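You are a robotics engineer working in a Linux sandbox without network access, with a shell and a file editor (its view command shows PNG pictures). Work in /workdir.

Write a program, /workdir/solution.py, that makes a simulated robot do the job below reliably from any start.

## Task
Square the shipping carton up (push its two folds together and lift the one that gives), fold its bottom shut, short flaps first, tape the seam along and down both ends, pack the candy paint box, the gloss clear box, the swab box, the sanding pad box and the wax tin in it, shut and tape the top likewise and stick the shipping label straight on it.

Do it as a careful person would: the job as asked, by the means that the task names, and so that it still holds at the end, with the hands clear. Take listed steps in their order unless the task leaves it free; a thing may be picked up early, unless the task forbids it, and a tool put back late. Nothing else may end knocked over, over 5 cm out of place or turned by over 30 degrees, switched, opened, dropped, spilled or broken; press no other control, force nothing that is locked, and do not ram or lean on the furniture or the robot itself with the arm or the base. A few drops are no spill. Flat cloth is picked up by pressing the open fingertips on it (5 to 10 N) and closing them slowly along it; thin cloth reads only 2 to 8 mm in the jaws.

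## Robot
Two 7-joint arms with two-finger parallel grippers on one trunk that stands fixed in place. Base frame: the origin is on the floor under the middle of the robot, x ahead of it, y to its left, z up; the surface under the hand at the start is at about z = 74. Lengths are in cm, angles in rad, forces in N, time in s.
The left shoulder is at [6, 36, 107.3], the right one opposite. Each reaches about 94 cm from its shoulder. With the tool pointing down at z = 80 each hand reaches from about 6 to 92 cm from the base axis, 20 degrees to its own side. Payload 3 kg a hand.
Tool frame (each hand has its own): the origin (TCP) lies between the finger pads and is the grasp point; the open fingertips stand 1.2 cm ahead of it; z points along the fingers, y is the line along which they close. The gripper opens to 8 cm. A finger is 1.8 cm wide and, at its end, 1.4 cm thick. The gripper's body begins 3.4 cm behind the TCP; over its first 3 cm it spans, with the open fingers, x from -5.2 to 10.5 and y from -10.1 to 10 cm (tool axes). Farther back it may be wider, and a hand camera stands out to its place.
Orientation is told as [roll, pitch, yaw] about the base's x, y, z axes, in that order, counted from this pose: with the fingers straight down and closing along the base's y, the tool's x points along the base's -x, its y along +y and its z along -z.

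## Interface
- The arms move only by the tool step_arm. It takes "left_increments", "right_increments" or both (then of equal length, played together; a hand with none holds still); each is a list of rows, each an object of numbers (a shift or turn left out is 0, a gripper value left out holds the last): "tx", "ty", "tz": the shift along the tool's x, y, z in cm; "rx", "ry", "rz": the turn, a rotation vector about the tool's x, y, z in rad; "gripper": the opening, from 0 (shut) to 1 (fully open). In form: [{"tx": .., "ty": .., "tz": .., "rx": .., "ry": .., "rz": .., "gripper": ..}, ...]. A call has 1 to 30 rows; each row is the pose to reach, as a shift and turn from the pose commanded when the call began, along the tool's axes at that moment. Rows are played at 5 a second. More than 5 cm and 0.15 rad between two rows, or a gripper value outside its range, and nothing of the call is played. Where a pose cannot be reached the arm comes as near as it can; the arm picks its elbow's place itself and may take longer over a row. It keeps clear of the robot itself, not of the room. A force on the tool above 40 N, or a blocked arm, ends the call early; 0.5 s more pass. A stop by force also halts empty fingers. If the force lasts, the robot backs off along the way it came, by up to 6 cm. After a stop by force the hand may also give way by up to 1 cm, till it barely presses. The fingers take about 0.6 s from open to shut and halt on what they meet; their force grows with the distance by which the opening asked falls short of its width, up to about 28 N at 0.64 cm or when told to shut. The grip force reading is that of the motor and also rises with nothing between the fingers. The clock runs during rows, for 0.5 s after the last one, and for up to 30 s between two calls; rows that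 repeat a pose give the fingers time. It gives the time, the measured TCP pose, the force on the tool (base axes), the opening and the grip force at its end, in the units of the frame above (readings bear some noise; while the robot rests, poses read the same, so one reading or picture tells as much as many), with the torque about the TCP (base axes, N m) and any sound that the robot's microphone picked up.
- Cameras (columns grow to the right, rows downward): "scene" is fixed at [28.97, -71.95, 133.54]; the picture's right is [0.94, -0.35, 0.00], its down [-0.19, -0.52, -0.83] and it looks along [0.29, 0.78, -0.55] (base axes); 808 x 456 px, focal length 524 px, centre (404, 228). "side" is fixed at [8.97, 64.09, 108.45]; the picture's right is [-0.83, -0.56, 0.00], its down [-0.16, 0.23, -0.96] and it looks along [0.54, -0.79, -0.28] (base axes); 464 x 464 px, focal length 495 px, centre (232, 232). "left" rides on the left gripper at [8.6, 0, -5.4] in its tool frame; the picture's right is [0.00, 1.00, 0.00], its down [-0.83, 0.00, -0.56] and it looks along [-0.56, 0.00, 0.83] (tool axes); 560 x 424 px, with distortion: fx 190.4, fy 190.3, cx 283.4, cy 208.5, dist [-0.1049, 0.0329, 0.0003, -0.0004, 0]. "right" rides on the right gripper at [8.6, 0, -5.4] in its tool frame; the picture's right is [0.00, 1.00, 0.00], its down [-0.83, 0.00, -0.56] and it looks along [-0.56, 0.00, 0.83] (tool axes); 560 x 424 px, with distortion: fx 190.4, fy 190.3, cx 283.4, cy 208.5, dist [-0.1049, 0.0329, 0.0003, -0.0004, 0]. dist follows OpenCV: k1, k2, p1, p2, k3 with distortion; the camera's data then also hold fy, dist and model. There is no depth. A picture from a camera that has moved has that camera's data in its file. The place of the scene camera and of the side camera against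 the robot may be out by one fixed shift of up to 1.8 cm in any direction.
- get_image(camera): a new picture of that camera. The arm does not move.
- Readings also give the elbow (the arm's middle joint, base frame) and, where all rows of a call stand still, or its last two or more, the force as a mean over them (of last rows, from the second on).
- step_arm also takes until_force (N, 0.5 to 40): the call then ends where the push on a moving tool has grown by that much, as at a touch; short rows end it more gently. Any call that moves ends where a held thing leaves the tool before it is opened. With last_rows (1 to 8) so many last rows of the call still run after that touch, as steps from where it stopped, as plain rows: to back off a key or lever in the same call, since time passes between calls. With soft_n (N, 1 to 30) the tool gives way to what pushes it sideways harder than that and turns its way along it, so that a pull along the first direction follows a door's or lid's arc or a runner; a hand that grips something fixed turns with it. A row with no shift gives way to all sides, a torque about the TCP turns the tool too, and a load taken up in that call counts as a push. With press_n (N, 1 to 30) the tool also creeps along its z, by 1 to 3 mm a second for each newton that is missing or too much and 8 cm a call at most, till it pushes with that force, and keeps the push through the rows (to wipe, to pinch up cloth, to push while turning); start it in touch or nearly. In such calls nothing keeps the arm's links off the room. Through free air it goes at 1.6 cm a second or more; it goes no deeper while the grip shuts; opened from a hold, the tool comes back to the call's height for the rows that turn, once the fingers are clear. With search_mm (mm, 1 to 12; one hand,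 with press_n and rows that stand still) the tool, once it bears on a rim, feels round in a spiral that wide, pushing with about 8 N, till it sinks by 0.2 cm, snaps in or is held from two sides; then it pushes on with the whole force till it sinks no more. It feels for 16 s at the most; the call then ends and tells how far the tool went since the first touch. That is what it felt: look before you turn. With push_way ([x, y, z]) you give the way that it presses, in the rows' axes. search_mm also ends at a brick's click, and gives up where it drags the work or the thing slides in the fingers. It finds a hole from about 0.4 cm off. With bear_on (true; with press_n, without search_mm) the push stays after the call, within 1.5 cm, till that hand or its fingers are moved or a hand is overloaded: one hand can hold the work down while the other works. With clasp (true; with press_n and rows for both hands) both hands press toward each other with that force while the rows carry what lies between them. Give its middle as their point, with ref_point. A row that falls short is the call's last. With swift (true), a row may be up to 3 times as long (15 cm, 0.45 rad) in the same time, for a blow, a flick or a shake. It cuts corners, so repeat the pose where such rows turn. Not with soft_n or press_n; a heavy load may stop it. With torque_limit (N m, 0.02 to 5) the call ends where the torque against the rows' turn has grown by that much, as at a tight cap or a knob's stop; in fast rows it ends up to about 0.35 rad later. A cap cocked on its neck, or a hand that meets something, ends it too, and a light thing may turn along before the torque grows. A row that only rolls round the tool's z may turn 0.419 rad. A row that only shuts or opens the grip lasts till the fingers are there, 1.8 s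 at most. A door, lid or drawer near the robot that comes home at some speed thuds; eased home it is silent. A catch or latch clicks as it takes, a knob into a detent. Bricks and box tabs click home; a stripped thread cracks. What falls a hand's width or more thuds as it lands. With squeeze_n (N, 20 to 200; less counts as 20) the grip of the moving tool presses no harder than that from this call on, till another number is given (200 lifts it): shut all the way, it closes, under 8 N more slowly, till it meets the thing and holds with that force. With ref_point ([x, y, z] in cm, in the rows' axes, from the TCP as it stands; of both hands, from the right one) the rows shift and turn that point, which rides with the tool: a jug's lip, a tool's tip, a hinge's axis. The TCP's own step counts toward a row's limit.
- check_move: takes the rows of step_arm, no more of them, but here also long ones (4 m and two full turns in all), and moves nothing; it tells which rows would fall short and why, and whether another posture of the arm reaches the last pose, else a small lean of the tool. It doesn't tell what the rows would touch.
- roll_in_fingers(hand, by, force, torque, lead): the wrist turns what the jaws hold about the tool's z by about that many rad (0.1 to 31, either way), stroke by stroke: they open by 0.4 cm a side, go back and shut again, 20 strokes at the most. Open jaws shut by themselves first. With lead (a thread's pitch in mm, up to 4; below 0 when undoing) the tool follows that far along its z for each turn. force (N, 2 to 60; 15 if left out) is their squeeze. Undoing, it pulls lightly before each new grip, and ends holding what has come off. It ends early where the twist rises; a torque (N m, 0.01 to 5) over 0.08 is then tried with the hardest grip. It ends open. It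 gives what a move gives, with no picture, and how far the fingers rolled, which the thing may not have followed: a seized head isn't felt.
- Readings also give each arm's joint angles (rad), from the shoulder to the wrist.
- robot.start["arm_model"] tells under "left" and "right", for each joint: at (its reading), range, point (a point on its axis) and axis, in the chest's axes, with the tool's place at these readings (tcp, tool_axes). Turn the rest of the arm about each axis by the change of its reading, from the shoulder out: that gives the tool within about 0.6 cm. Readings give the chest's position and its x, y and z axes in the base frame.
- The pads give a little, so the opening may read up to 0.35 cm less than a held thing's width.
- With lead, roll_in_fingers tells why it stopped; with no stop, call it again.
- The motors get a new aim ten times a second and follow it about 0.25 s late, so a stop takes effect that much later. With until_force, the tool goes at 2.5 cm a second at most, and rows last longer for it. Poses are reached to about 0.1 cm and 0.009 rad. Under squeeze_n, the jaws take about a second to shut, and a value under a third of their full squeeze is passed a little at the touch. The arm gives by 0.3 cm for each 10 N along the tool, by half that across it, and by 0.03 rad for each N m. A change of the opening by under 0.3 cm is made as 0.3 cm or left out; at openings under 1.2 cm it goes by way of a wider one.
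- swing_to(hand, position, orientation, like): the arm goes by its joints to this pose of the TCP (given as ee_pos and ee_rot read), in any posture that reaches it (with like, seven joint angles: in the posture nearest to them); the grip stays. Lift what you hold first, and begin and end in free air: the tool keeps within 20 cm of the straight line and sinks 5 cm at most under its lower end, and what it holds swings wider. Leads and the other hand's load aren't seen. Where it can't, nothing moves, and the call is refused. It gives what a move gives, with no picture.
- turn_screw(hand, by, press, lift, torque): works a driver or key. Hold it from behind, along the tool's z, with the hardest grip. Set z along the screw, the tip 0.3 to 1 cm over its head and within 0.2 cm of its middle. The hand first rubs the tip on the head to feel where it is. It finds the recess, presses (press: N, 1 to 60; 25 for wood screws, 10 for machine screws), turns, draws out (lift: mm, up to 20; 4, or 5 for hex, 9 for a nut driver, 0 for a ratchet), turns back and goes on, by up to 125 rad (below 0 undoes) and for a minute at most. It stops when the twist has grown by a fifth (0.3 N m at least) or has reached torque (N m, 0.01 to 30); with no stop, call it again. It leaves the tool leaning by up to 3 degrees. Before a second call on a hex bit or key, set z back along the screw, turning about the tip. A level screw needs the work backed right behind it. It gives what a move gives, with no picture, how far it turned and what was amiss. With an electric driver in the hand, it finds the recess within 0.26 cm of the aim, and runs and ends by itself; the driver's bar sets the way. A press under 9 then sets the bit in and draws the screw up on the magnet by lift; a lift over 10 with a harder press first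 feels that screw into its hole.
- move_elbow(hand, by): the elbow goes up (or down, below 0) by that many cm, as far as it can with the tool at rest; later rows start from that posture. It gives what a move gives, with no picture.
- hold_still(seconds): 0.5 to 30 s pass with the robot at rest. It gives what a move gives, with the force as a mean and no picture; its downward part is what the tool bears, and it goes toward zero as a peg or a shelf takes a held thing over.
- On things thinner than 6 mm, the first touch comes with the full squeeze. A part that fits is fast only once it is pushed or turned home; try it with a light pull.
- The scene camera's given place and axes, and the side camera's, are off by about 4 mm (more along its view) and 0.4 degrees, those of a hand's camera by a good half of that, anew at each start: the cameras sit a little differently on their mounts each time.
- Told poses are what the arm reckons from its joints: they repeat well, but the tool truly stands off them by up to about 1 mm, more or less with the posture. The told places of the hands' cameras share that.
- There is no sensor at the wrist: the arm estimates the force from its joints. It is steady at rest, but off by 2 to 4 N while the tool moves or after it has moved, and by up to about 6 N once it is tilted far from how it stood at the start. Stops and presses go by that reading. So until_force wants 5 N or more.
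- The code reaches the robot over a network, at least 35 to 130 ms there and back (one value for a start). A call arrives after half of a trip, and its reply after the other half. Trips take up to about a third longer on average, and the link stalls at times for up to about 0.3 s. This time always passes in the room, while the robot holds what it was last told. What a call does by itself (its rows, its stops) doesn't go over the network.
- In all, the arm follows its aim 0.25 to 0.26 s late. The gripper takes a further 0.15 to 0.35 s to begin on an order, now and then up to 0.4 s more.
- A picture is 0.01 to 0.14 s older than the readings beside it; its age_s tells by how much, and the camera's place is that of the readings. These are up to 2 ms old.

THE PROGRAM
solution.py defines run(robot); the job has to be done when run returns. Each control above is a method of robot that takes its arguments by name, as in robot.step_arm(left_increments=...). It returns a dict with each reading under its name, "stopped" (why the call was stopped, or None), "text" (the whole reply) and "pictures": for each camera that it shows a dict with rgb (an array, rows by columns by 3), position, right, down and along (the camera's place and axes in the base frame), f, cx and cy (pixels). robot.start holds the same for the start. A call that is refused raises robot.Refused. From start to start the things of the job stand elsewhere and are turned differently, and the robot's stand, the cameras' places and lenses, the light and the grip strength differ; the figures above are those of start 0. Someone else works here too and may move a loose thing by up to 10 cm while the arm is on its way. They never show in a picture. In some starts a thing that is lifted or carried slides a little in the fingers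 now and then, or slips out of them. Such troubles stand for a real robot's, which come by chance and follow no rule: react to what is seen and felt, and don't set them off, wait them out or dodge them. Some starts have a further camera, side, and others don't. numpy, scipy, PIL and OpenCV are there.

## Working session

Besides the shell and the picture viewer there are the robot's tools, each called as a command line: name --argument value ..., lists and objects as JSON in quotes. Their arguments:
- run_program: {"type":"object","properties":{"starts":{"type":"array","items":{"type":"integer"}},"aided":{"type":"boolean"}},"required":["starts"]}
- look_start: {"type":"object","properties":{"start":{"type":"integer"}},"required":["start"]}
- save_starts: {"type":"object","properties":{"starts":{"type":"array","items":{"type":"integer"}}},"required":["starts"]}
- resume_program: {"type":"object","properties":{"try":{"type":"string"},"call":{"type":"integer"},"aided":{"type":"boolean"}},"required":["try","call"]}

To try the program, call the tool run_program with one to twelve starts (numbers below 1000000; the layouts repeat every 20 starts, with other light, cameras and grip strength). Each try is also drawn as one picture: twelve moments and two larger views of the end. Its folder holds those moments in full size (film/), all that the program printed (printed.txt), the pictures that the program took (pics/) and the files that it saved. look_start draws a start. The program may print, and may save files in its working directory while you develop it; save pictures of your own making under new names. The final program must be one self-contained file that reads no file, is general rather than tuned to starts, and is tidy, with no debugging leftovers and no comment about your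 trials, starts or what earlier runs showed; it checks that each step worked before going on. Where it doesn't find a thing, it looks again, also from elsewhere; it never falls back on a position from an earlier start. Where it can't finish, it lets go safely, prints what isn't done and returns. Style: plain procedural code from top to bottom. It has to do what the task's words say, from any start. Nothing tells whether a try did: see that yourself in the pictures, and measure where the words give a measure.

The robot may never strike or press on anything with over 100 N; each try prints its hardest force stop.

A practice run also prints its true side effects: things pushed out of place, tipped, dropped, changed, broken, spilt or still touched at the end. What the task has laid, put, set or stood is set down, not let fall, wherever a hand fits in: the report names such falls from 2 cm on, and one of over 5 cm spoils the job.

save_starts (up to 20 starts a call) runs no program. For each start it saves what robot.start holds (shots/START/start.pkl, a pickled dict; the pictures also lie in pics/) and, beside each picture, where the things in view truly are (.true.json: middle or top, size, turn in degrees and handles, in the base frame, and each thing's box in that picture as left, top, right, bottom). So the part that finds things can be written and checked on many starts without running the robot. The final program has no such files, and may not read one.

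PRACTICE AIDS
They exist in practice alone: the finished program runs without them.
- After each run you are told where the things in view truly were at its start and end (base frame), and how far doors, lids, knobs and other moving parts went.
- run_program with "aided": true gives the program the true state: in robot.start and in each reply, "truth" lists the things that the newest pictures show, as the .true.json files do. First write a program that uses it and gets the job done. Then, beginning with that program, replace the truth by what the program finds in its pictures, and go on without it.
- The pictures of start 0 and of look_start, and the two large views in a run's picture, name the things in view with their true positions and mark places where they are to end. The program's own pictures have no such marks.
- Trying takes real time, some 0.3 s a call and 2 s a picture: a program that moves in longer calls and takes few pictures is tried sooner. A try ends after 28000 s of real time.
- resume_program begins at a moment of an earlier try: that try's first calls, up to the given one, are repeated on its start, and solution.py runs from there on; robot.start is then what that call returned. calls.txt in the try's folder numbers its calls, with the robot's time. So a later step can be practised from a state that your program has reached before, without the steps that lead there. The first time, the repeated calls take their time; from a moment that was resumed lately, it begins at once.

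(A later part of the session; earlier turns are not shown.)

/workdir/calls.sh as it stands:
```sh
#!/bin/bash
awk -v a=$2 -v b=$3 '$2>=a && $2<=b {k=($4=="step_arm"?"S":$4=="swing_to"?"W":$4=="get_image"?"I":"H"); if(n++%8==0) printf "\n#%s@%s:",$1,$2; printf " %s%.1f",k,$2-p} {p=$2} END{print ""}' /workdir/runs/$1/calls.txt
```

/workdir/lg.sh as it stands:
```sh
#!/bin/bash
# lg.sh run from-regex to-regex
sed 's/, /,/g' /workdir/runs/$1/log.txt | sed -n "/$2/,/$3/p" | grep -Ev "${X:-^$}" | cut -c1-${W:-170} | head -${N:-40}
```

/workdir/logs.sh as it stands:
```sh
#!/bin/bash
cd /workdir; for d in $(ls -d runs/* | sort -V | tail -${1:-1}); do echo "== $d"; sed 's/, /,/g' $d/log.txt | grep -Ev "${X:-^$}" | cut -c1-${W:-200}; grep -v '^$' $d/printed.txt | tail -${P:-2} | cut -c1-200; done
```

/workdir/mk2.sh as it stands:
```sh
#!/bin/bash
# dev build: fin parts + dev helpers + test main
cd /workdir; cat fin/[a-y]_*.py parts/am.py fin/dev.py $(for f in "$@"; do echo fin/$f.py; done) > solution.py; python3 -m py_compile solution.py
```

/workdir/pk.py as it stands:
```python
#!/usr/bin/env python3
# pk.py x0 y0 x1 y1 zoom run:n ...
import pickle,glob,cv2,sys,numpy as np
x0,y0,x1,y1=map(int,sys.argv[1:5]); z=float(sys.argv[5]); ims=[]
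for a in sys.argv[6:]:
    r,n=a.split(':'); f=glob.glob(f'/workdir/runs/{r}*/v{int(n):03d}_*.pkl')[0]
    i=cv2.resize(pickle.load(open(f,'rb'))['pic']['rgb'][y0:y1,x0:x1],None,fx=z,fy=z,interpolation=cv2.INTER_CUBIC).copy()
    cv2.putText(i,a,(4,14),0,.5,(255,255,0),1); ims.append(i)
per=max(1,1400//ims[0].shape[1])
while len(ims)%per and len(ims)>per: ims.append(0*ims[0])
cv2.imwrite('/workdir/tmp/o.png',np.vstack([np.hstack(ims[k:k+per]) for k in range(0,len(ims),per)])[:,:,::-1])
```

run_program --starts '[8]' --aided true

```text
start 8: the program ran to its end; ended at 492 s after 171 calls; force stops 0; side effects: none; picture: runs/073_start8/film.png
truly, at the start (base frame, cm): shipping carton middle [43.8, -7.2, 74.2], turned -95.0 degrees; candy paint box middle [42.5, 24.7, 76.7], turned 1.0 degrees; shipping carton inside top [39.4, -6.8, 82.8], turned -95.0 degrees; gloss clear box middle [58.5, 24.8, 76.7], turned 1.0 degrees; swab box middle [41.1, 14.6, 75.9], turned 1.0 degrees; sanding pad box middle [52.4, 14.8, 76.3], turned 1.0 degrees; wax tin middle [62.8, 14.9, 76.1], turned -89.0 degrees; shipping label middle [71.5, -27.8, 81.5], turned -78.0 degrees; shipping carton back top flap middle [51.6, -25.0, 75.2], turned to 0.0 degrees (shut 90.0, open 0.0); shipping carton back wall middle [42.2, -24.1, 75.2], turned to 178.0 degrees (shut 90.0, open 0.0); shipping carton back bottom flap middle [32.9, -23.3, 75.2], turned to 0.0 degrees (shut 90.0, open 0.0); shipping carton front top flap middle [53.1, -8.1, 74.2], turned to 0.0 degrees (shut 90.0, open 0.0); red tape gun middle [50.0, -45.2, 76.9], turned 11.0 degrees; shipping carton left top flap middle [53.1, -4.5, 74.9], turned to 0.0 degrees (shut 90.0, open 0.0); shipping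 carton left wall middle [44.1, -3.7, 74.9], turned to 2.0 degrees (shut 90.0, open 0.0); label feeder middle [74.0, -27.3, 77.7], turned -78.0 degrees
truly, at the end (base frame, cm): shipping carton middle [43.8, -7.2, 74.2], turned -96.0 degrees; candy paint box middle [42.5, 24.7, 76.7], turned 1.0 degrees; shipping carton inside top [39.4, -6.7, 82.9], turned -96.0 degrees; gloss clear box middle [58.5, 24.8, 76.7], turned 1.0 degrees; swab box middle [41.1, 14.6, 75.9], turned 1.0 degrees; sanding pad box middle [52.4, 14.8, 76.3], turned 1.0 degrees; wax tin middle [62.8, 14.9, 76.1], turned -89.0 degrees; shipping label middle [71.5, -27.8, 81.5], turned -78.0 degrees; red tape gun middle [50.0, -45.2, 76.9], turned 9.0 degrees; goods board middle [51.5, 19.2, 74.4], turned -89.0 degrees; polishing cloth middle [69.0, -67.6, 75.4], its own corners [[70.2, -68.4, 74.1], [74.2, -59.0, 74.2], [71.7, -60.6, 75.9], [61.4, -80.6, 74.1]], 27% lying open; shipping carton right top flap middle [50.7, -28.5, 74.5], turned to -0.1 degrees (shut 90.0, open 0.0); shipping carton back top flap middle [51.4, -25.1, 75.1], turned to 0.5 degrees (shut 90.0, open 0.0); shipping carton right wall middle [41.7, -27.6, 74.5], turned to 2.0 degrees (shut 90.0, open 0.0); shipping carton back wall middle [42.1, -24.1, 75.2], turned to 178.0 degrees (shut 90.0, open 0.0); label feeder middle [74.0, -27.2, 77.7], turned -78.0 degrees
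truly, parts that move: shipping carton back top flap turns from 90 (shut) to 0 (open) degrees: 0 at the start, 0 to 0.6 on the way, 0.5 at the end; shipping carton back wall turns from 90 (shut) to 0 (open) degrees: 178 at the start, 178 to 178 on the way, 178 at the end; shipping carton back bottom flap turns from 90 (shut) to 0 (open) degrees: 0 at the start, 0 to 0 on the way, 0 at the end; shipping carton front top flap turns from 90 (shut) to 0 (open) degrees: 0 at the start, 0 to 0 on the way, 0 at the end; shipping carton left top flap turns from 90 (shut) to 0 (open) degrees: 0 at the start, 0 to 0 on the way, 0 at the end; shipping carton left wall turns from 90 (shut) to 0 (open) degrees: 2 at the start, 2 to 2 on the way, 2 at the end; shipping carton right top flap turns from 90 (shut) to 0 (open) degrees: -0 at the start, -0.2 to -0 on the way, -0.1 at the end; shipping carton right wall turns from 90 (shut) to 0 (open) degrees: 2 at the start, 2 to 2 on the way, 2 at the end
The tape gun does not lie flat: the tape gun was not found
The tape gun does not lie flat: the tape gun was not found
```

```bash
cd /workdir; X='^ v' W=200 ./logs.sh 1; ./mk2.sh
```

```text
== runs/073_start8
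gun leant 45.8 ([75.6,-39.5,80.4],-82.0,31,[[72.8,-31.4,84.5]]) [74.0,-27.3,77.7] 
handle [72.74,-31.93,100.81] 83.85 -27.0 0.53 [[[72.8,-31.4,84.5]],-82.0,31]
handle [72.7,-31.93,94.3] 83.85 -21.0 0.52 [[[72.8,-31.4,84.5]],-82.0,31]
!! stopped in row 13 (right hand): the force on the tool changed by as much as was asked; the commanded pose now lies on the row's line,as far along as the tool got []
gun back 222.4 ([49.9,-45.3,76.9],11.0,0,[[41.0,-48.7,76.9]]) [74.0,-27.3,77.7] 
!! stopped in row 12 (right hand): the force on the tool changed by as much as was asked; the commanded pose now lies on the row's line,as far along as the tool got []
gun leant 261.0 ([57.4,-35.3,79.3],72.0,78,[[54.8,-44.3,77.5]]) [74.0,-27.2,77.7] 
handle [54.65,-43.95,77.0] 78.0 -30.0 0.42 [[[54.8,-44.3,77.5]],72.0,78]
handle [54.57,-44.03,78.45] 78.0 -36.0 0.4 [[[54.8,-44.3,77.5]],72.0,78]
!! stopped in row 14 (right hand): the force on the tool changed by as much as was asked; the commanded pose now lies on the row's line,as far along as the tool got []
!! stopped in row 7 (right hand): the held thing left the tool; the commanded pose is now the measured one []
gun back 483.5 ([50.0,-45.2,76.9],9.0,0,[[41.0,-48.4,76.9]]) [74.0,-27.2,77.7] 
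## end 483.5
The tape gun does not lie flat: the tape gun was not found
The tape gun does not lie flat: the tape gun was not found
```

run_program --starts '[1,3,7,8,9,10]' --aided true

```text
start 1: the program ran to its end; ended at 1149 s after 588 calls; force stops 0; side effects: none; picture: runs/074_start1/film.png
truly, at the start (base frame, cm): shipping carton middle [43.8, -8.6, 74.2], turned -90.0 degrees; candy paint box middle [42.9, 25.0, 76.7], turned -1.0 degrees; shipping carton inside top [39.4, -8.6, 82.8], turned -90.0 degrees; gloss clear box middle [58.9, 24.6, 76.7], turned -1.0 degrees; swab box middle [41.1, 15.0, 75.9], turned -1.0 degrees; sanding pad box middle [52.4, 14.7, 76.3], turned -1.0 degrees; wax tin middle [62.8, 14.5, 76.1], turned -91.0 degrees; shipping label middle [71.4, -27.0, 81.5], turned -104.0 degrees; goods board middle [51.7, 19.2, 74.4], turned -91.0 degrees; shipping carton back top flap middle [53.2, -25.6, 75.2], turned to 0.0 degrees (shut 90.0, open 0.0); shipping carton back wall middle [43.8, -25.6, 75.2], turned to 178.0 degrees (shut 90.0, open 0.0); label feeder middle [74.0, -27.7, 77.7], turned -104.0 degrees; shipping carton front top flap middle [53.2, -8.6, 74.2], turned to 0.0 degrees (shut 90.0, open 0.0); shipping carton left top flap middle [52.8, -5.1, 74.9], turned to 0.0 degrees (shut 90.0, open 0.0); red tape gun middle [50.5, -44.4, 76.9], turned -1.0 degrees; shipping carton left wall middle [43.8, -5.1, 74.9], turned to 2.0 degrees (shut 90.0, open 0.0)
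truly, at the end (base frame, cm): shipping carton middle [58.7, -5.6, 79.2], turned -90.0 degrees; candy paint box middle [53.0, -3.1, 76.5], turned 0.0 degrees; shipping carton inside top [50.1, -5.5, 74.8], turned -90.0 degrees; gloss clear box middle [47.6, -7.6, 76.4], turned 0.0 degrees; swab box middle [54.0, -5.2, 79.5], turned 0.0 degrees; sanding pad box middle [46.0, -5.9, 79.9], turned -1.0 degrees; wax tin middle [53.1, -5.2, 81.9], turned -12.0 degrees; shipping label middle [46.1, -8.1, 84.5], turned 0.0 degrees; shipping carton right top flap middle [50.0, -13.5, 83.9], turned to 89.9 degrees (shut 90.0, open 0.0); shipping carton left top flap middle [50.2, 2.2, 83.9], turned to 89.9 degrees (shut 90.0, open 0.0); shipping carton back top flap middle [45.7, -5.7, 84.3], turned to 90.1 degrees (shut 90.0, open 0.0); shipping carton front top flap middle [54.4, -5.6, 84.3], turned to 90.2 degrees (shut 90.0, open 0.0); shipping carton right wall middle [50.0, -17.8, 79.2], turned to 89.4 degrees (shut 90.0, open 0.0); shipping carton left wall middle [50.1, 6.6, 79.2], turned to 89.4 degrees (shut 90.0, open 0.0); shipping carton back wall middle [41.4, -5.7, 79.2], turned to 90.6 degrees (shut 90.0, open 0.0); shipping carton left bottom flap middle [50.2, 2.2, 74.5], turned to 89.7 degrees (shut 90.0, open 0.0)
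truly, parts that move: shipping carton back top flap turns from 90 (shut) to 0 (open) degrees: 0 at the start, 0 to 90.3 on the way, 90.1 at the end; shipping carton back wall turns from 90 (shut) to 0 (open) degrees: 178 at the start, 45 to 178 on the way, 90.6 at the end; shipping carton front top flap turns from 90 (shut) to 0 (open) degrees: 0 at the start, 0 to 90.3 on the way, 90.2 at the end; shipping carton left top flap turns from 90 (shut) to 0 (open) degrees: 0 at the start, -0.1 to 145.6 on the way, 89.9 at the end; shipping carton left wall turns from 90 (shut) to 0 (open) degrees: 2 at the start, 2 to 135 on the way, 89.4 at the end; shipping carton left bottom flap turns from 90 (shut) to 0 (open) degrees: 0 at the start, 0 to 139.6 on the way, 89.7 at the end; shipping carton front bottom flap turns from 90 (shut) to 0 (open) degrees: 0 at the start, 0 to 90.3 on the way, 90 at the end; shipping carton back bottom flap turns from 90 (shut) to 0 (open) degrees: 0 at the start, 0 to 90.3 on the way, 90 at the end
The carton is packed, taped and labelled.

start 3: the program ran to its end; ended at 1157 s after 604 calls; force stops 0; side effects: none; picture: runs/074_start3/film.png
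truly, at the start (base frame, cm): shipping carton middle [46.2, -11.1, 74.2], turned -90.0 degrees; candy paint box middle [38.7, 23.3, 76.7], turned 7.0 degrees; shipping carton inside top [41.8, -11.1, 82.8], turned -90.0 degrees; gloss clear box middle [54.6, 25.3, 76.7], turned 7.0 degrees; swab box middle [38.5, 13.2, 75.9], turned 7.0 degrees; sanding pad box middle [49.7, 14.6, 76.3], turned 7.0 degrees; wax tin middle [60.0, 15.9, 76.1], turned -83.0 degrees; shipping label middle [67.9, -29.1, 81.5], turned -97.0 degrees; shipping carton back wall middle [46.4, -28.1, 75.2], turned to 178.0 degrees (shut 90.0, open 0.0); goods board middle [48.3, 19.0, 74.4], turned -83.0 degrees; shipping carton back top flap middle [55.7, -28.0, 75.2], turned to 0.0 degrees (shut 90.0, open 0.0); shipping carton left wall middle [46.2, -7.6, 74.9], turned to 2.0 degrees (shut 90.0, open 0.0); shipping carton front top flap middle [55.6, -11.0, 74.2], turned to 0.0 degrees (shut 90.0, open 0.0); shipping carton left top flap middle [55.2, -7.5, 74.9], turned to 0.0 degrees (shut 90.0, open 0.0); shipping carton right wall middle [46.4, -31.6, 74.5], turned to 2.0 degrees (shut 90.0, open 0.0); shipping carton back bottom flap middle [37.0, -28.1, 75.2], turned to 0.0 degrees (shut 90.0, open 0.0)
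truly, at the end (base frame, cm): shipping carton middle [58.6, -5.6, 79.2], turned -91.0 degrees; candy paint box middle [53.1, -3.1, 76.5], turned 0.0 degrees; shipping carton inside top [50.0, -5.5, 74.8], turned -91.0 degrees; gloss clear box middle [47.5, -7.6, 76.4], turned 0.0 degrees; swab box middle [54.1, -5.1, 79.5], turned -1.0 degrees; sanding pad box middle [45.8, -5.7, 79.9], turned -1.0 degrees; wax tin middle [53.2, -5.2, 81.9], turned -3.0 degrees; shipping label middle [46.1, -8.3, 84.5], turned 0.0 degrees; shipping carton right top flap middle [49.9, -13.4, 83.9], turned to 89.9 degrees (shut 90.0, open 0.0); shipping carton left top flap middle [50.1, 2.3, 83.9], turned to 89.9 degrees (shut 90.0, open 0.0); shipping carton back top flap middle [45.6, -5.6, 84.3], turned to 90.1 degrees (shut 90.0, open 0.0); shipping carton front top flap middle [54.3, -5.5, 84.3], turned to 90.2 degrees (shut 90.0, open 0.0); shipping carton right wall middle [49.8, -17.8, 79.2], turned to 89.4 degrees (shut 90.0, open 0.0); shipping carton left wall middle [50.0, 6.6, 79.2], turned to 89.4 degrees (shut 90.0, open 0.0); shipping carton back wall middle [41.3, -5.6, 79.2], turned to 90.6 degrees (shut 90.0, open 0.0); shipping carton left bottom flap middle [50.1, 2.3, 74.5], turned to 89.7 degrees (shut 90.0, open 0.0)
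truly, parts that move: shipping carton back wall turns from 90 (shut) to 0 (open) degrees: 178 at the start, 45 to 178 on the way, 90.6 at the end; shipping carton back top flap turns from 90 (shut) to 0 (open) degrees: 0 at the start, 0 to 90.3 on the way, 90.1 at the end; shipping carton left wall turns from 90 (shut) to 0 (open) degrees: 2 at the start, 2 to 135 on the way, 89.4 at the end; shipping carton front top flap turns from 90 (shut) to 0 (open) degrees: 0 at the start, 0 to 90.3 on the way, 90.2 at the end; shipping carton left top flap turns from 90 (shut) to 0 (open) degrees: 0 at the start, 0 to 144.5 on the way, 89.9 at the end; shipping carton right wall turns from 90 (shut) to 0 (open) degrees: 2 at the start, 2 to 135 on the way, 89.4 at the end; shipping carton back bottom flap turns from 90 (shut) to 0 (open) degrees: 0 at the start, 0 to 90.3 on the way, 90 at the end; shipping carton front bottom flap turns from 90 (shut) to 0 (open) degrees: 0 at the start, 0 to 90.3 on the way, 90 at the end
The carton is packed, taped and labelled.

start 7: the program ran to its end; ended at 482 s after 251 calls; force stops 0; side effects: none; picture: runs/074_start7/film.png
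truly, at the start (base frame, cm): shipping carton middle [47.8, -11.1, 74.2], turned -78.0 degrees; candy paint box middle [38.3, 24.1, 76.7], turned 3.0 degrees; shipping carton inside top [43.4, -12.0, 82.8], turned -78.0 degrees; gloss clear box middle [54.3, 25.0, 76.7], turned 3.0 degrees; swab box middle [37.4, 14.1, 75.9], turned 3.0 degrees; sanding pad box middle [48.7, 14.7, 76.3], turned 3.0 degrees; wax tin middle [59.0, 15.3, 76.1], turned -87.0 degrees; shipping label middle [68.6, -29.7, 81.5], turned -75.0 degrees; label feeder middle [71.1, -29.0, 77.7], turned -75.0 degrees; shipping carton back top flap middle [60.5, -25.7, 75.2], turned to 0.0 degrees (shut 90.0, open 0.0); shipping carton back wall middle [51.3, -27.7, 75.2], turned to 178.0 degrees (shut 90.0, open 0.0); shipping carton right wall middle [52.1, -31.1, 74.5], turned to 2.0 degrees (shut 90.0, open 0.0); red tape gun middle [50.7, -47.5, 76.9], turned -2.0 degrees; shipping carton back bottom flap middle [42.1, -29.6, 75.2], turned to 0.0 degrees (shut 90.0, open 0.0); shipping carton right bottom flap middle [43.3, -33.0, 74.5], turned to -0.0 degrees (shut 90.0, open 0.0); goods board middle [47.6, 19.1, 74.4], turned -87.0 degrees
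truly, at the end (base frame, cm): shipping carton middle [43.2, -5.9, 87.6], turned -116.0 degrees; candy paint box middle [38.3, 24.1, 76.7], turned 3.0 degrees; shipping carton inside top [51.0, -9.7, 92.1], turned -116.0 degrees; gloss clear box middle [54.3, 25.0, 76.7], turned 3.0 degrees; swab box middle [37.4, 14.1, 75.9], turned 3.0 degrees; sanding pad box middle [48.7, 14.7, 76.3], turned 3.0 degrees; wax tin middle [59.0, 15.3, 76.1], turned -87.0 degrees; shipping label middle [68.6, -29.7, 81.5], turned -75.0 degrees; shipping carton right wall middle [45.6, -20.8, 87.6], turned to 88.8 degrees (shut 90.0, open 0.0); red tape gun middle [50.7, -47.5, 76.9], turned -2.0 degrees; shipping carton right bottom flap middle [47.5, -17.0, 92.3], turned to 90.7 degrees (shut 90.0, open 0.0); shipping carton back bottom flap middle [57.9, -13.5, 97.0], turned to 10.4 degrees (shut 90.0, open 0.0); goods board middle [47.6, 19.1, 74.4], turned -87.0 degrees; shipping carton right top flap middle [45.5, -20.8, 78.7], turned to -0.0 degrees (shut 90.0, open 0.0); shipping carton back wall middle [58.6, -13.9, 87.6], turned to 91.2 degrees (shut 90.0, open 0.0); shipping carton front bottom flap middle [43.9, -6.3, 97.0], turned to 10.7 degrees (shut 90.0, open 0.0)
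truly, parts that move: shipping carton back top flap turns from 90 (shut) to 0 (open) degrees: 0 at the start, 0 to 0.2 on the way, 0.2 at the end; shipping carton back wall turns from 90 (shut) to 0 (open) degrees: 178 at the start, 45 to 178 on the way, 91.2 at the end; shipping carton right wall turns from 90 (shut) to 0 (open) degrees: 2 at the start, 2 to 135 on the way, 88.8 at the end; shipping carton back bottom flap turns from 90 (shut) to 0 (open) degrees: 0 at the start, 0 to 25.1 on the way, 10.4 at the end; shipping carton right bottom flap turns from 90 (shut) to 0 (open) degrees: -0 at the start, -0 to 150.6 on the way, 90.7 at the end; shipping carton front top flap turns from 90 (shut) to 0 (open) degrees: 0 at the start, 0 to 1.3 on the way, 0.5 at the end; shipping carton left bottom flap turns from 90 (shut) to 0 (open) degrees: 0 at the start, 0 to 138.9 on the way, 83.2 at the end; shipping carton left wall turns from 90 (shut) to 0 (open) degrees: 2 at the start, 2 to 135 on the way, 88.8 at the end
Trouble while trying to fold the bottom shut: the long flaps are blocked
Trouble while trying to fold the bottom shut: a move ended early: out of reach
Trouble while trying to fold the bottom shut: a move ended early: out of reach
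Trouble while trying to fold the bottom shut: a move ended early: out of reach
Trouble while trying to fold the bottom shut: a move ended early: out of reach
Trouble while trying to fold the bottom shut: a move ended early: out of reach
Not done: fold the bottom shut; tape the bottom; turn the carton over; pack the candy paint box; pack the gloss clear box; pack the swab box; pack the sanding pad box; pack the wax tin; fold the top shut; tape the top; stick the label on.

start 8: the program ran to its end; ended at 1182 s after 612 calls; force stops 0; side effects: none; picture: runs/074_start8/film.png
truly, at the start (base frame, cm): shipping carton middle [43.8, -7.2, 74.2], turned -95.0 degrees; candy paint box middle [42.5, 24.7, 76.7], turned 1.0 degrees; shipping carton inside top [39.4, -6.8, 82.8], turned -95.0 degrees; gloss clear box middle [58.5, 24.8, 76.7], turned 1.0 degrees; swab box middle [41.1, 14.6, 75.9], turned 1.0 degrees; sanding pad box middle [52.4, 14.8, 76.3], turned 1.0 degrees; wax tin middle [62.8, 14.9, 76.1], turned -89.0 degrees; shipping label middle [71.5, -27.8, 81.5], turned -78.0 degrees; shipping carton back top flap middle [51.6, -25.0, 75.2], turned to 0.0 degrees (shut 90.0, open 0.0); shipping carton back wall middle [42.2, -24.1, 75.2], turned to 178.0 degrees (shut 90.0, open 0.0); shipping carton back bottom flap middle [32.9, -23.3, 75.2], turned to 0.0 degrees (shut 90.0, open 0.0); shipping carton front top flap middle [53.1, -8.1, 74.2], turned to 0.0 degrees (shut 90.0, open 0.0); red tape gun middle [50.0, -45.2, 76.9], turned 11.0 degrees; shipping carton left top flap middle [53.1, -4.5, 74.9], turned to 0.0 degrees (shut 90.0, open 0.0); shipping carton left wall middle [44.1, -3.7, 74.9], turned to 2.0 degrees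 (shut 90.0, open 0.0); label feeder middle [74.0, -27.3, 77.7], turned -78.0 degrees
truly, at the end (base frame, cm): shipping carton middle [58.7, -5.4, 79.2], turned -90.0 degrees; candy paint box middle [53.1, -2.9, 76.5], turned 0.0 degrees; shipping carton inside top [50.1, -5.4, 74.8], turned -90.0 degrees; gloss clear box middle [47.7, -7.3, 76.4], turned 0.0 degrees; swab box middle [54.2, -5.1, 79.5], turned -1.0 degrees; sanding pad box middle [46.1, -5.7, 79.9], turned 0.0 degrees; wax tin middle [53.1, -5.1, 81.9], turned -10.0 degrees; shipping label middle [46.2, -8.0, 84.5], turned 0.0 degrees; shipping carton right top flap middle [50.0, -13.3, 83.9], turned to 89.9 degrees (shut 90.0, open 0.0); shipping carton left top flap middle [50.1, 2.4, 83.9], turned to 89.9 degrees (shut 90.0, open 0.0); shipping carton back top flap middle [45.7, -5.5, 84.3], turned to 90.1 degrees (shut 90.0, open 0.0); shipping carton front top flap middle [54.4, -5.4, 84.3], turned to 90.2 degrees (shut 90.0, open 0.0); shipping carton right wall middle [50.0, -17.6, 79.2], turned to 89.4 degrees (shut 90.0, open 0.0); shipping carton left wall middle [50.1, 6.7, 79.2], turned to 89.4 degrees (shut 90.0, open 0.0); shipping carton back wall middle [41.4, -5.5, 79.2], turned to 90.6 degrees (shut 90.0, open 0.0); shipping carton left bottom flap middle [50.1, 2.4, 74.5], turned to 89.7 degrees (shut 90.0, open 0.0)
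truly, parts that move: shipping carton back top flap turns from 90 (shut) to 0 (open) degrees: 0 at the start, 0 to 90.3 on the way, 90.1 at the end; shipping carton back wall turns from 90 (shut) to 0 (open) degrees: 178 at the start, 45.1 to 178 on the way, 90.6 at the end; shipping carton back bottom flap turns from 90 (shut) to 0 (open) degrees: 0 at the start, 0 to 90.3 on the way, 90 at the end; shipping carton front top flap turns from 90 (shut) to 0 (open) degrees: 0 at the start, 0 to 90.3 on the way, 90.2 at the end; shipping carton left top flap turns from 90 (shut) to 0 (open) degrees: 0 at the start, 0 to 145.8 on the way, 89.9 at the end; shipping carton left wall turns from 90 (shut) to 0 (open) degrees: 2 at the start, 2 to 134.9 on the way, 89.4 at the end; shipping carton left bottom flap turns from 90 (shut) to 0 (open) degrees: 0 at the start, 0 to 143.2 on the way, 89.7 at the end; shipping carton front bottom flap turns from 90 (shut) to 0 (open) degrees: 0 at the start, 0 to 90.3 on the way, 90 at the end
The carton is packed, taped and labelled.

start 9: the program ran to its end; ended at 1160 s after 593 calls; force stops 0; side effects: none; picture: runs/074_start9/film.png
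truly, at the start (base frame, cm): shipping carton middle [44.2, -4.5, 74.2], turned -88.0 degrees; candy paint box middle [38.6, 24.5, 76.7], turned 2.0 degrees; shipping carton inside top [39.7, -4.7, 82.8], turned -88.0 degrees; gloss clear box middle [54.5, 25.1, 76.7], turned 2.0 degrees; swab box middle [37.4, 14.4, 75.9], turned 2.0 degrees; sanding pad box middle [48.7, 14.9, 76.3], turned 2.0 degrees; wax tin middle [59.1, 15.3, 76.1], turned -88.0 degrees; shipping label middle [69.8, -27.3, 81.5], turned -103.0 degrees; goods board middle [47.8, 19.3, 74.4], turned -88.0 degrees; shipping carton back top flap middle [54.2, -21.2, 75.2], turned to 0.0 degrees (shut 90.0, open 0.0); label feeder middle [72.3, -27.9, 77.7], turned -103.0 degrees; shipping carton right top flap middle [53.9, -24.7, 74.5], turned to -0.0 degrees (shut 90.0, open 0.0); shipping carton back wall middle [44.8, -21.5, 75.2], turned to 178.0 degrees (shut 90.0, open 0.0); shipping carton right wall middle [44.9, -25.0, 74.5], turned to 2.0 degrees (shut 90.0, open 0.0); red tape gun middle [50.5, -44.7, 76.9], turned 4.0 degrees; shipping carton front top flap middle [53.5, -4.2, 74.2], turned to 0.0 degrees (shut 90.0, open 0.0)
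truly, at the end (base frame, cm): shipping carton middle [58.8, -5.6, 79.2], turned -90.0 degrees; candy paint box middle [53.0, -3.0, 76.5], turned 0.0 degrees; shipping carton inside top [50.1, -5.6, 74.8], turned -90.0 degrees; gloss clear box middle [47.7, -7.4, 76.4], turned 0.0 degrees; swab box middle [53.8, -5.2, 79.5], turned -1.0 degrees; sanding pad box middle [46.0, -5.7, 79.9], turned -1.0 degrees; wax tin middle [53.0, -5.2, 81.9], turned -9.0 degrees; shipping label middle [45.7, -8.1, 84.5], turned 0.0 degrees; shipping carton right top flap middle [50.0, -13.4, 83.9], turned to 89.9 degrees (shut 90.0, open 0.0); shipping carton left top flap middle [50.1, 2.3, 83.9], turned to 89.9 degrees (shut 90.0, open 0.0); shipping carton back top flap middle [45.7, -5.6, 84.3], turned to 90.1 degrees (shut 90.0, open 0.0); shipping carton front top flap middle [54.4, -5.6, 84.3], turned to 90.2 degrees (shut 90.0, open 0.0); shipping carton right wall middle [50.0, -17.8, 79.2], turned to 89.9 degrees (shut 90.0, open 0.0); shipping carton left wall middle [50.1, 6.6, 79.2], turned to 89.9 degrees (shut 90.0, open 0.0); shipping carton back wall middle [41.4, -5.5, 79.2], turned to 90.1 degrees (shut 90.0, open 0.0); shipping carton right bottom flap middle [50.0, -13.4, 74.5], turned to 89.7 degrees (shut 90.0, open 0.0)
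truly, parts that move: shipping carton back top flap turns from 90 (shut) to 0 (open) degrees: 0 at the start, -0.1 to 90.3 on the way, 90.1 at the end; shipping carton right top flap turns from 90 (shut) to 0 (open) degrees: -0 at the start, -0 to 146.3 on the way, 89.9 at the end; shipping carton back wall turns from 90 (shut) to 0 (open) degrees: 178 at the start, 45 to 178 on the way, 90.1 at the end; shipping carton right wall turns from 90 (shut) to 0 (open) degrees: 2 at the start, 2 to 135 on the way, 89.9 at the end; shipping carton front top flap turns from 90 (shut) to 0 (open) degrees: 0 at the start, 0 to 90.3 on the way, 90.2 at the end; shipping carton back bottom flap turns from 90 (shut) to 0 (open) degrees: 0 at the start, 0 to 90.3 on the way, 90 at the end; shipping carton left bottom flap turns from 90 (shut) to 0 (open) degrees: 0 at the start, 0 to 140.1 on the way, 89.7 at the end; shipping carton left wall turns from 90 (shut) to 0 (open) degrees: 2 at the start, 2 to 135 on the way, 89.9 at the end
The carton is packed, taped and labelled.

start 10: the program ran to its end; ended at 1120 s after 596 calls; force stops 0; side effects: none; picture: runs/074_start10/film.png
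truly, at the start (base frame, cm): shipping carton middle [44.8, -7.5, 74.2], turned -96.0 degrees; candy paint box middle [41.8, 25.5, 76.7], turned -7.0 degrees; shipping carton inside top [40.4, -7.1, 82.8], turned -96.0 degrees; gloss clear box middle [57.7, 23.5, 76.7], turned -7.0 degrees; swab box middle [39.1, 15.7, 75.9], turned -7.0 degrees; sanding pad box middle [50.3, 14.3, 76.3], turned -7.0 degrees; wax tin middle [60.6, 13.1, 76.1], turned -97.0 degrees; shipping label middle [66.9, -27.2, 81.5], turned -95.0 degrees; label feeder middle [69.5, -27.5, 77.7], turned -95.0 degrees; goods board middle [50.1, 18.9, 74.4], turned -97.0 degrees; shipping carton back top flap middle [52.4, -25.4, 75.2], turned to 0.0 degrees (shut 90.0, open 0.0); shipping carton front top flap middle [54.1, -8.5, 74.2], turned to 0.0 degrees (shut 90.0, open 0.0); shipping carton left top flap middle [54.1, -4.9, 74.9], turned to 0.0 degrees (shut 90.0, open 0.0); shipping carton back wall middle [43.1, -24.4, 75.2], turned to 178.0 degrees (shut 90.0, open 0.0); shipping carton left wall middle [45.2, -4.0, 74.9], turned to 2.0 degrees (shut 90.0, open 0.0); red tape gun middle [51.0, -46.0, 76.9], turned -6.0 degrees
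truly, at the end (base frame, cm): shipping carton middle [58.9, -5.6, 79.2], turned -91.0 degrees; candy paint box middle [52.9, -3.3, 76.5], turned 0.0 degrees; shipping carton inside top [50.2, -5.5, 74.8], turned -91.0 degrees; gloss clear box middle [47.8, -7.7, 76.4], turned 0.0 degrees; swab box middle [54.0, -5.3, 79.5], turned 0.0 degrees; sanding pad box middle [45.8, -5.8, 79.9], turned 0.0 degrees; wax tin middle [53.3, -5.3, 81.9], turned -18.0 degrees; shipping label middle [46.2, -8.0, 84.5], turned 0.0 degrees; shipping carton right top flap middle [50.1, -13.5, 83.9], turned to 89.9 degrees (shut 90.0, open 0.0); shipping carton left top flap middle [50.3, 2.2, 83.9], turned to 89.9 degrees (shut 90.0, open 0.0); shipping carton back top flap middle [45.8, -5.7, 84.3], turned to 90.1 degrees (shut 90.0, open 0.0); shipping carton front top flap middle [54.6, -5.6, 84.3], turned to 90.2 degrees (shut 90.0, open 0.0); shipping carton right wall middle [50.1, -17.8, 79.2], turned to 89.2 degrees (shut 90.0, open 0.0); shipping carton left wall middle [50.3, 6.5, 79.2], turned to 89.2 degrees (shut 90.0, open 0.0); shipping carton back wall middle [41.5, -5.7, 79.2], turned to 90.8 degrees (shut 90.0, open 0.0); shipping carton left bottom flap middle [50.3, 2.2, 74.5], turned to 89.7 degrees (shut 90.0, open 0.0)
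truly, parts that move: shipping carton back top flap turns from 90 (shut) to 0 (open) degrees: 0 at the start, -0.3 to 90.3 on the way, 90.1 at the end; shipping carton front top flap turns from 90 (shut) to 0 (open) degrees: 0 at the start, 0 to 90.3 on the way, 90.2 at the end; shipping carton left top flap turns from 90 (shut) to 0 (open) degrees: 0 at the start, 0 to 144.7 on the way, 89.9 at the end; shipping carton back wall turns from 90 (shut) to 0 (open) degrees: 178 at the start, 45 to 178 on the way, 90.8 at the end; shipping carton left wall turns from 90 (shut) to 0 (open) degrees: 2 at the start, 2 to 135 on the way, 89.2 at the end; shipping carton left bottom flap turns from 90 (shut) to 0 (open) degrees: 0 at the start, 0 to 148.8 on the way, 89.7 at the end; shipping carton front bottom flap turns from 90 (shut) to 0 (open) degrees: 0 at the start, 0 to 90.3 on the way, 90 at the end; shipping carton back bottom flap turns from 90 (shut) to 0 (open) degrees: 0 at the start, 0 to 90.3 on the way, 90 at the end
The carton is packed, taped and labelled.
```

```bash
cd /workdir; ./sum.py 6; grep -h "^set" runs/074_start[137]/log.txt | sed 's/ R\[.*//; s/, /,/g' | paste - - - - - | sed 's/set //g'
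```

```text
== 074_start1
[tape top 823.1] hub [-0.03,0.03] 1.0 2.21 [-0.5,0.0,0.0]
  !! stopped in row 18 (right hand): the force on the tool changed by as much as was asked; the commanded pose now lies on the row's line,as far along as the tool got []
[stick label on 1005.5] label end [-3.9,-2.4,0.0] yaw 0.0 tilt 0 z [84.5,84.5]
  ## end 1145.2
  > The carton is packed, taped and labelled.
== 074_start10
[tape bottom 272.9] v25 the tape gun near [42.2,-46.7,-6.2] q .86 err [0.7,0.0,-0.2]
  hub [-0.03,-0.03] 0.98 2.18 [-0.7,0.0,0.0]
  hub [-0.06,0.0] 0.96 2.18 [-0.7,-0.0,0.1]
  hub [0.0,0.09] 0.99 2.18 [-0.7,-0.0,-0.0]
  roll [0.0,-12.5,-1.1] 9.9 [-2.0,-6.0,-8.0]  [-0.8,0.2,0.0] q2:0.33
  roll [0.0,-2.7,0.6] 9.9 [-1.0,-0.0,10.0]  [-0.7,0.0,-0.0] q4:0.36
  roll [0.1,0.7,0.6] 9.9 [-2.0,1.0,14.0]  [-0.6,0.1,0.0] q4:0.43
  roll [0.0,3.9,0.6] 9.9 [1.0,2.0,7.0]  [-0.7,0.0,-0.1] q7:0.55
  roll [-0.0,7.5,0.6] 9.9 [-3.0,0.0,3.0]  [-0.7,0.1,-0.0] q7:0.66
  roll [-0.0,11.2,0.7] 9.9 [0.0,-0.0,-1.0]  [-0.7,0.1,0.0] q3:0.80
  roll [-0.0,12.8,-4.7] 10.4 [-0.0,11.0,-4.0]  [-0.7,0.0,-0.0] q3:0.60
  roll [0.1,13.4,-4.6] 8.9 [-1.0,6.0,-4.0]  [-0.7,0.0,-0.1] q7:0.67
  hub [0.28,-0.03] 0.99 2.18 [-0.7,0.1,-0.1]
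  !! stopped in row 18 (right hand): the force on the tool changed by as much as was asked; the commanded pose now lies on the row's line,as far along as the tool got []
[tape top 805.0] v81 the tape gun near [42.3,-46.5,-5.8] q .87 err [0.7,0.1,0.2]
  hub [0.0,0.03] 0.97 2.18 [-0.7,0.1,-0.0]
  hub [0.06,0.0] 0.97 2.18 [-0.7,0.1,-0.0]
  hub [0.03,0.12] 0.99 2.18 [-0.6,0.1,-0.1]
  roll [-0.0,-12.8,-1.0] 7.8 [-2.0,-4.0,-7.0]  [-0.7,0.1,-0.0] q2:0.31
  roll [-0.0,-2.6,0.6] 8.8 [-0.0,-2.0,12.0]  [-0.6,0.0,0.0] q4:0.31
  roll [0.1,0.7,0.6] 8.8 [-2.0,-1.0,14.0]  [-0.6,0.0,0.0] q7:0.35
  roll [0.1,4.0,0.6] 8.8 [-2.0,-0.0,10.0]  [-0.6,0.1,-0.0] q7:0.40
  roll [-0.0,7.6,0.6] 8.8 [-1.0,2.0,-2.0]  [-0.7,0.0,-0.0] q7:0.51
  roll [0.0,11.2,0.7] 8.8 [-1.0,0.0,-5.0]  [-0.6,0.1,-0.0] q7:0.67
  roll [-0.2,12.9,-4.8] 11.3 [-1.0,10.0,-4.0]  [-0.6,0.0,-0.0] q2:0.72
  roll [0.1,13.5,-4.7] 8.9 [1.0,6.0,-3.0]  [-0.6,0.0,0.0] q7:0.47
  hub [0.0,0.12] 0.99 2.18 [-0.6,0.1,-0.0]
[stick label on 978.5] label end [-3.8,-2.3,0.0] yaw -0.3 tilt 0 z [84.5,84.5]
  ## end 1116.4
  > The carton is packed, taped and labelled.
== 074_start3
[pack gloss clear box 581.1] !! stopped in row 12 (left hand): the force on the tool changed by as much as was asked; the commanded pose now lies on the row's line,as far along as the tool got []
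[tape top 831.8] !! stopped in row 18 (right hand): the force on the tool changed by as much as was asked; the commanded pose now lies on the row's line,as far along as the tool got []
[stick label on 1006.7] !! refused right 0.9 [-1.29,0.04,1.4,2.52,-1.68,-0.17,-0.59]
  !! refused right 0.9 [-1.35,0.54,1.5,2.61,-1.39,0.11,-1.14]
  label end [-3.9,-2.7,0.0] yaw -0.0 tilt 0 z [84.5,84.5]
  ## end 1152.8
  > The carton is packed, taped and labelled.
== 074_start7
[fold bottom shut 192.7] !! stopped in row 10 (right hand): the force on the tool changed by as much as was asked; the commanded pose now lies on the row's line,as far along as the tool got []
  EXC fold_long_flaps < fold_flaps < attempt Trouble('the long flaps are blocked')
[fold bottom shut 265.6] v20 the carton short [50.9,-9.9,-26.5] q .19 .24 .24 err [-0.0,-0.0,-0.3] [88.8] bB=10 fB=11 lB=83 rB=91 rT=-0
  v22 the carton all [51.1,-9.9,-26.3] q .16 .25 .27 err [0.1,-0.0,-0.2] [88.8] bB=10 fB=11 lB=83 rB=91 rT=-0
  v24 the carton all [51.3,-9.2,-28.0] q .17 .24 .26 err [0.4,0.7,-1.9] [88.8] bB=10 fB=11 lB=83 rB=91 rT=-0
  !! refused left 0.9 [0.41,-0.04,0.43,1.83,0.01,1.35,-0.02]
  !! refused left 0.8 [0.4,-0.07,0.42,1.86,0.02,1.35,-0.04]
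  !! None ['left hand out of reach,approached as far as the arm can: row 2 (row 2: the arm would meet the other arm; short by 2.5 cm and 0.0 rad)']
  EXC follow < move < swing < travel Trouble('a move ended early: out of reach')
  !! None ['left hand out of reach,approached as far as the arm can: row 1 (row 1: the arm would meet the other arm; short by 1.3 cm and 0.0 rad)']
[fold bottom shut 308.3] v26 the carton short [50.9,-9.9,-26.5] q .19 .24 .24 err [-0.0,-0.0,-0.3] [88.8] bB=10 fB=11 lB=83 rB=91 rT=-0
  v28 the carton all [51.1,-9.9,-26.3] q .16 .25 .27 err [0.2,-0.0,-0.2] [88.8] bB=10 fB=11 lB=83 rB=91 rT=-0
  v30 the carton all [51.4,-9.2,-28.0] q .16 .23 .25 err [0.4,0.7,-1.9] [88.8] bB=10 fB=11 lB=83 rB=91 rT=-0
  !! refused left 0.9 [0.41,-0.04,0.43,1.83,0.01,1.35,-0.02]
  !! refused left 0.8 [0.4,-0.07,0.42,1.86,0.02,1.35,-0.04]
  !! None ['left hand out of reach,approached as far as the arm can: row 2 (row 2: the arm would meet the other arm; short by 2.5 cm and 0.0 rad)']
  EXC follow < move < swing < travel Trouble('a move ended early: out of reach')
  !! None ['left hand out of reach,approached as far as the arm can: row 1 (row 1: the arm would meet the other arm; short by 1.3 cm and 0.0 rad)']
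[fold bottom shut 352.8] v32 the carton short [50.9,-10.0,-26.5] q .18 .24 .24 err [-0.0,-0.1,-0.3] [88.8] bB=10 fB=11 lB=83 rB=91 rT=-0
  v34 the carton all [51.1,-9.9,-26.1] q .16 .25 .27 err [0.1,-0.0,0.0] [88.8] bB=10 fB=11 lB=83 rB=91 rT=-0
  v36 the carton all [51.3,-9.2,-27.9] q .16 .23 .25 err [0.4,0.7,-1.7] [88.8] bB=10 fB=11 lB=83 rB=91 rT=-0
  !! refused left 0.9 [0.41,-0.04,0.43,1.83,0.01,1.35,-0.02]
  !! refused left 0.8 [0.4,-0.07,0.42,1.86,0.02,1.35,-0.04]
  !! None ['left hand out of reach,approached as far as the arm can: row 2 (row 2: the arm would meet the other arm; short by 2.5 cm and 0.0 rad)']
  EXC follow < move < swing < travel Trouble('a move ended early: out of reach')
  !! None ['left hand out of reach,approached as far as the arm can: row 1 (row 1: the arm would meet the other arm; short by 1.3 cm and 0.0 rad)']
[fold bottom shut 393.8] v38 the carton all [51.0,-9.8,-25.3] q .19 .24 .24 err [0.0,0.2,0.9] [88.8] bB=10 fB=11 lB=83 rB=91 rT=-0
  v40 the carton all [51.1,-9.9,-26.5] q .16 .25 .28 err [0.2,-0.0,-0.3] [88.8] bB=10 fB=11 lB=83 rB=91 rT=-0
  v42 the carton all [51.3,-9.2,-27.9] q .17 .23 .26 err [0.4,0.7,-1.7] [88.8] bB=10 fB=11 lB=83 rB=91 rT=-0
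  !! refused left 0.9 [0.41,-0.04,0.43,1.83,0.01,1.35,-0.02]
  !! refused left 0.8 [0.4,-0.07,0.42,1.86,0.02,1.35,-0.04]
  !! None ['left hand out of reach,approached as far as the arm can: row 2 (row 2: the arm would meet the other arm; short by 2.5 cm and 0.0 rad)']
  EXC follow < move < swing < travel Trouble('a move ended early: out of reach')
  !! None ['left hand out of reach,approached as far as the arm can: row 1 (row 1: the arm would meet the other arm; short by 1.3 cm and 0.0 rad)']
[fold bottom shut 437.8] v44 the carton short [50.9,-9.9,-26.2] q .18 .24 .24 err [-0.0,-0.0,-0.1] [88.8] bB=10 fB=11 lB=83 rB=91 rT=-0
  v46 the carton all [51.2,-9.9,-26.3] q .16 .25 .27 err [0.2,-0.0,-0.2] [88.8] bB=10 fB=11 lB=83 rB=91 rT=-0
  v48 the carton all [51.3,-9.2,-27.9] q .16 .24 .26 err [0.4,0.7,-1.7] [88.8] bB=10 fB=11 lB=83 rB=91 rT=-0
  !! refused left 0.9 [0.41,-0.04,0.43,1.83,0.01,1.35,-0.02]
  !! refused left 0.8 [0.4,-0.07,0.42,1.86,0.02,1.35,-0.04]
  !! None ['left hand out of reach,approached as far as the arm can: row 2 (row 2: the arm would meet the other arm; short by 2.5 cm and 0.0 rad)']
  EXC follow < move < swing < travel Trouble('a move ended early: out of reach')
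  !! None ['left hand out of reach,approached as far as the arm can: row 1 (row 1: the arm would meet the other arm; short by 1.3 cm and 0.0 rad)']
  ## end 482.0
  > Not done: fold the bottom shut; tape the bottom; turn the carton over; pack the candy paint box; pac
== 074_start8
[stand it on its top flaps 179.3] v12 the carton 0 [50.8,-11.0,10.0] q .47 .28 .24 err [-0.1,-1.1,-0.2] [83.7] bB=0 fB=0 lB=0 rB=0 rT=-0
  v14 the carton standing [50.8,-11.0,10.1] q .24 .47 err [-0.1,-1.1,-0.1] [83.7] bB=0 fB=0 lB=0 rB=0 rT=-0
[fold bottom shut 237.1] v16 the carton none [50.8,-11.0,10.1] q .47 .41 .28 err [-0.1,-1.1,-0.1] [83.7] bB=0 fB=0 lB=0 rB=0 rT=-0
[tape bottom 319.9] !! stopped in row 18 (right hand): the force on the tool changed by as much as was asked; the commanded pose now lies on the row's line,as far along as the tool got []
  tape shows [0.07,0.09,0.12,0.15,0.16,0.17,0.18,0.46,0.08] [0.2,0.21,0.26,0.38,0.49,0.57,0.68,0.68,0.17]
[pack gloss clear box 614.1] !! stopped in row 12 (left hand): the force on the tool changed by as much as was asked; the commanded pose now lies on the row's line,as far along as the tool got []
[stick label on 1039.9] label end [-3.8,-2.5,0.0] yaw -0.0 tilt 0 z [84.5,84.5]
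  ## end 1178.0
  > The carton is packed, taped and labelled.
== 074_start9
[tape bottom 280.9] !! stopped in row 18 (right hand): the force on the tool changed by as much as was asked; the commanded pose now lies on the row's line,as far along as the tool got []
  tape shows [0.12,0.14,0.16,0.18,0.19,0.19,0.21,0.47,0.12] [0.18,0.21,0.28,0.43,0.53,0.62,0.67,0.59,0.54]
[stick label on 1011.5] label end [-4.3,-2.5,0.0] yaw -0.2 tilt 0 z [84.5,84.5]
  ## end 1155.9
  > The carton is packed, taped and labelled.
[0.02,0.1,-0.04] L[-1.2,-1.0,-0.9]	[0.09,-0.07,0.22] L[-2.9,-0.2,2.9]	[-0.02,-0.01,-0.0] L[-1.9,-0.8,1.3]	[0.06,-0.08,0.09] L[-0.5,-0.3,-0.4]	[0.01,0.04,-0.04] L[-0.7,-0.2,0.7]
[0.07,-0.02,0.08] L[0.5,0.1,-0.4]	[0.14,-0.13,0.12] L[1.8,0.9,-1.3]	[-0.03,0.03,0.02] L[0.7,0.4,1.3]	[-0.03,0.01,0.2] L[-0.4,0.8,-0.2]	[0.07,-0.03,0.1] L[0.7,0.6,0.1]
```

```bash
cd /workdir; W=230 N=14 ./lg.sh 074_start7 "## stand" "v20"; ./calls.sh 074_start7 225 258; ./pk.py 60 0 500 330 1.05 074_start7:17 074_start7:18 074_start7:19
```

```text
## stand it on its top flaps 135.0 call  
 v8 the carton lying [45.2,-17.7,0.5] q .36 .33 err [0.3,-0.1,0.7] [90.1] bB=0 bT=0 lB=0 lT=0 rB=-0
clasp 11.95 9.66
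down L[-2.5,10.2,-0.5] R[2.9,-9.6,-1.0]
 v10 the carton 0 [51.1,-10.0,8.6] q .49 .27 .22 err [0.1,0.0,-1.3] [88.3] bB=0 fB=0 lB=0 rB=-0 rT=-0
bias [-0.1,0.0,1.14]
 v12 the carton standing [51.1,-10.0,8.5] q .22 .49 err [0.1,0.0,-1.5] [88.3] bB=0 fB=0 lB=0 rB=-0 rT=-0
## fold the bottom shut 192.7 call  
 v14 the carton none [51.1,-10.0,8.6] q .49 .42 .27 err [0.1,0.0,-1.3] [88.3] bB=0 fB=0 lB=0 rB=-0 rT=-0
 hover [0.06,-0.31,-1.18] 0.33
short L[1.2,-1.3,5.1] R[1.8,3.5,6.6]
 v18 the carton short [51.1,-9.6,8.5] q .38 .44 .27 err [0.1,0.0,-1.2] [89.3] bB=0 fB=0 lB=84 rB=91 rT=-0
!! stopped in row 10 (right hand): the force on the tool changed by as much as was asked; the commanded pose now lies on the row's line,as far along as the tool got []
long L[-6.3,-0.2,0.1] R[6.2,0.8,-1.3]

#95@228.9: H8.6 S2.5 S1.4 W1.6 I0.0 W1.7 I0.1 W6.9
#103@244.9: W1.8 W1.8 S1.3 S2.3 S3.3 S1.0 S2.1 S1.1
```

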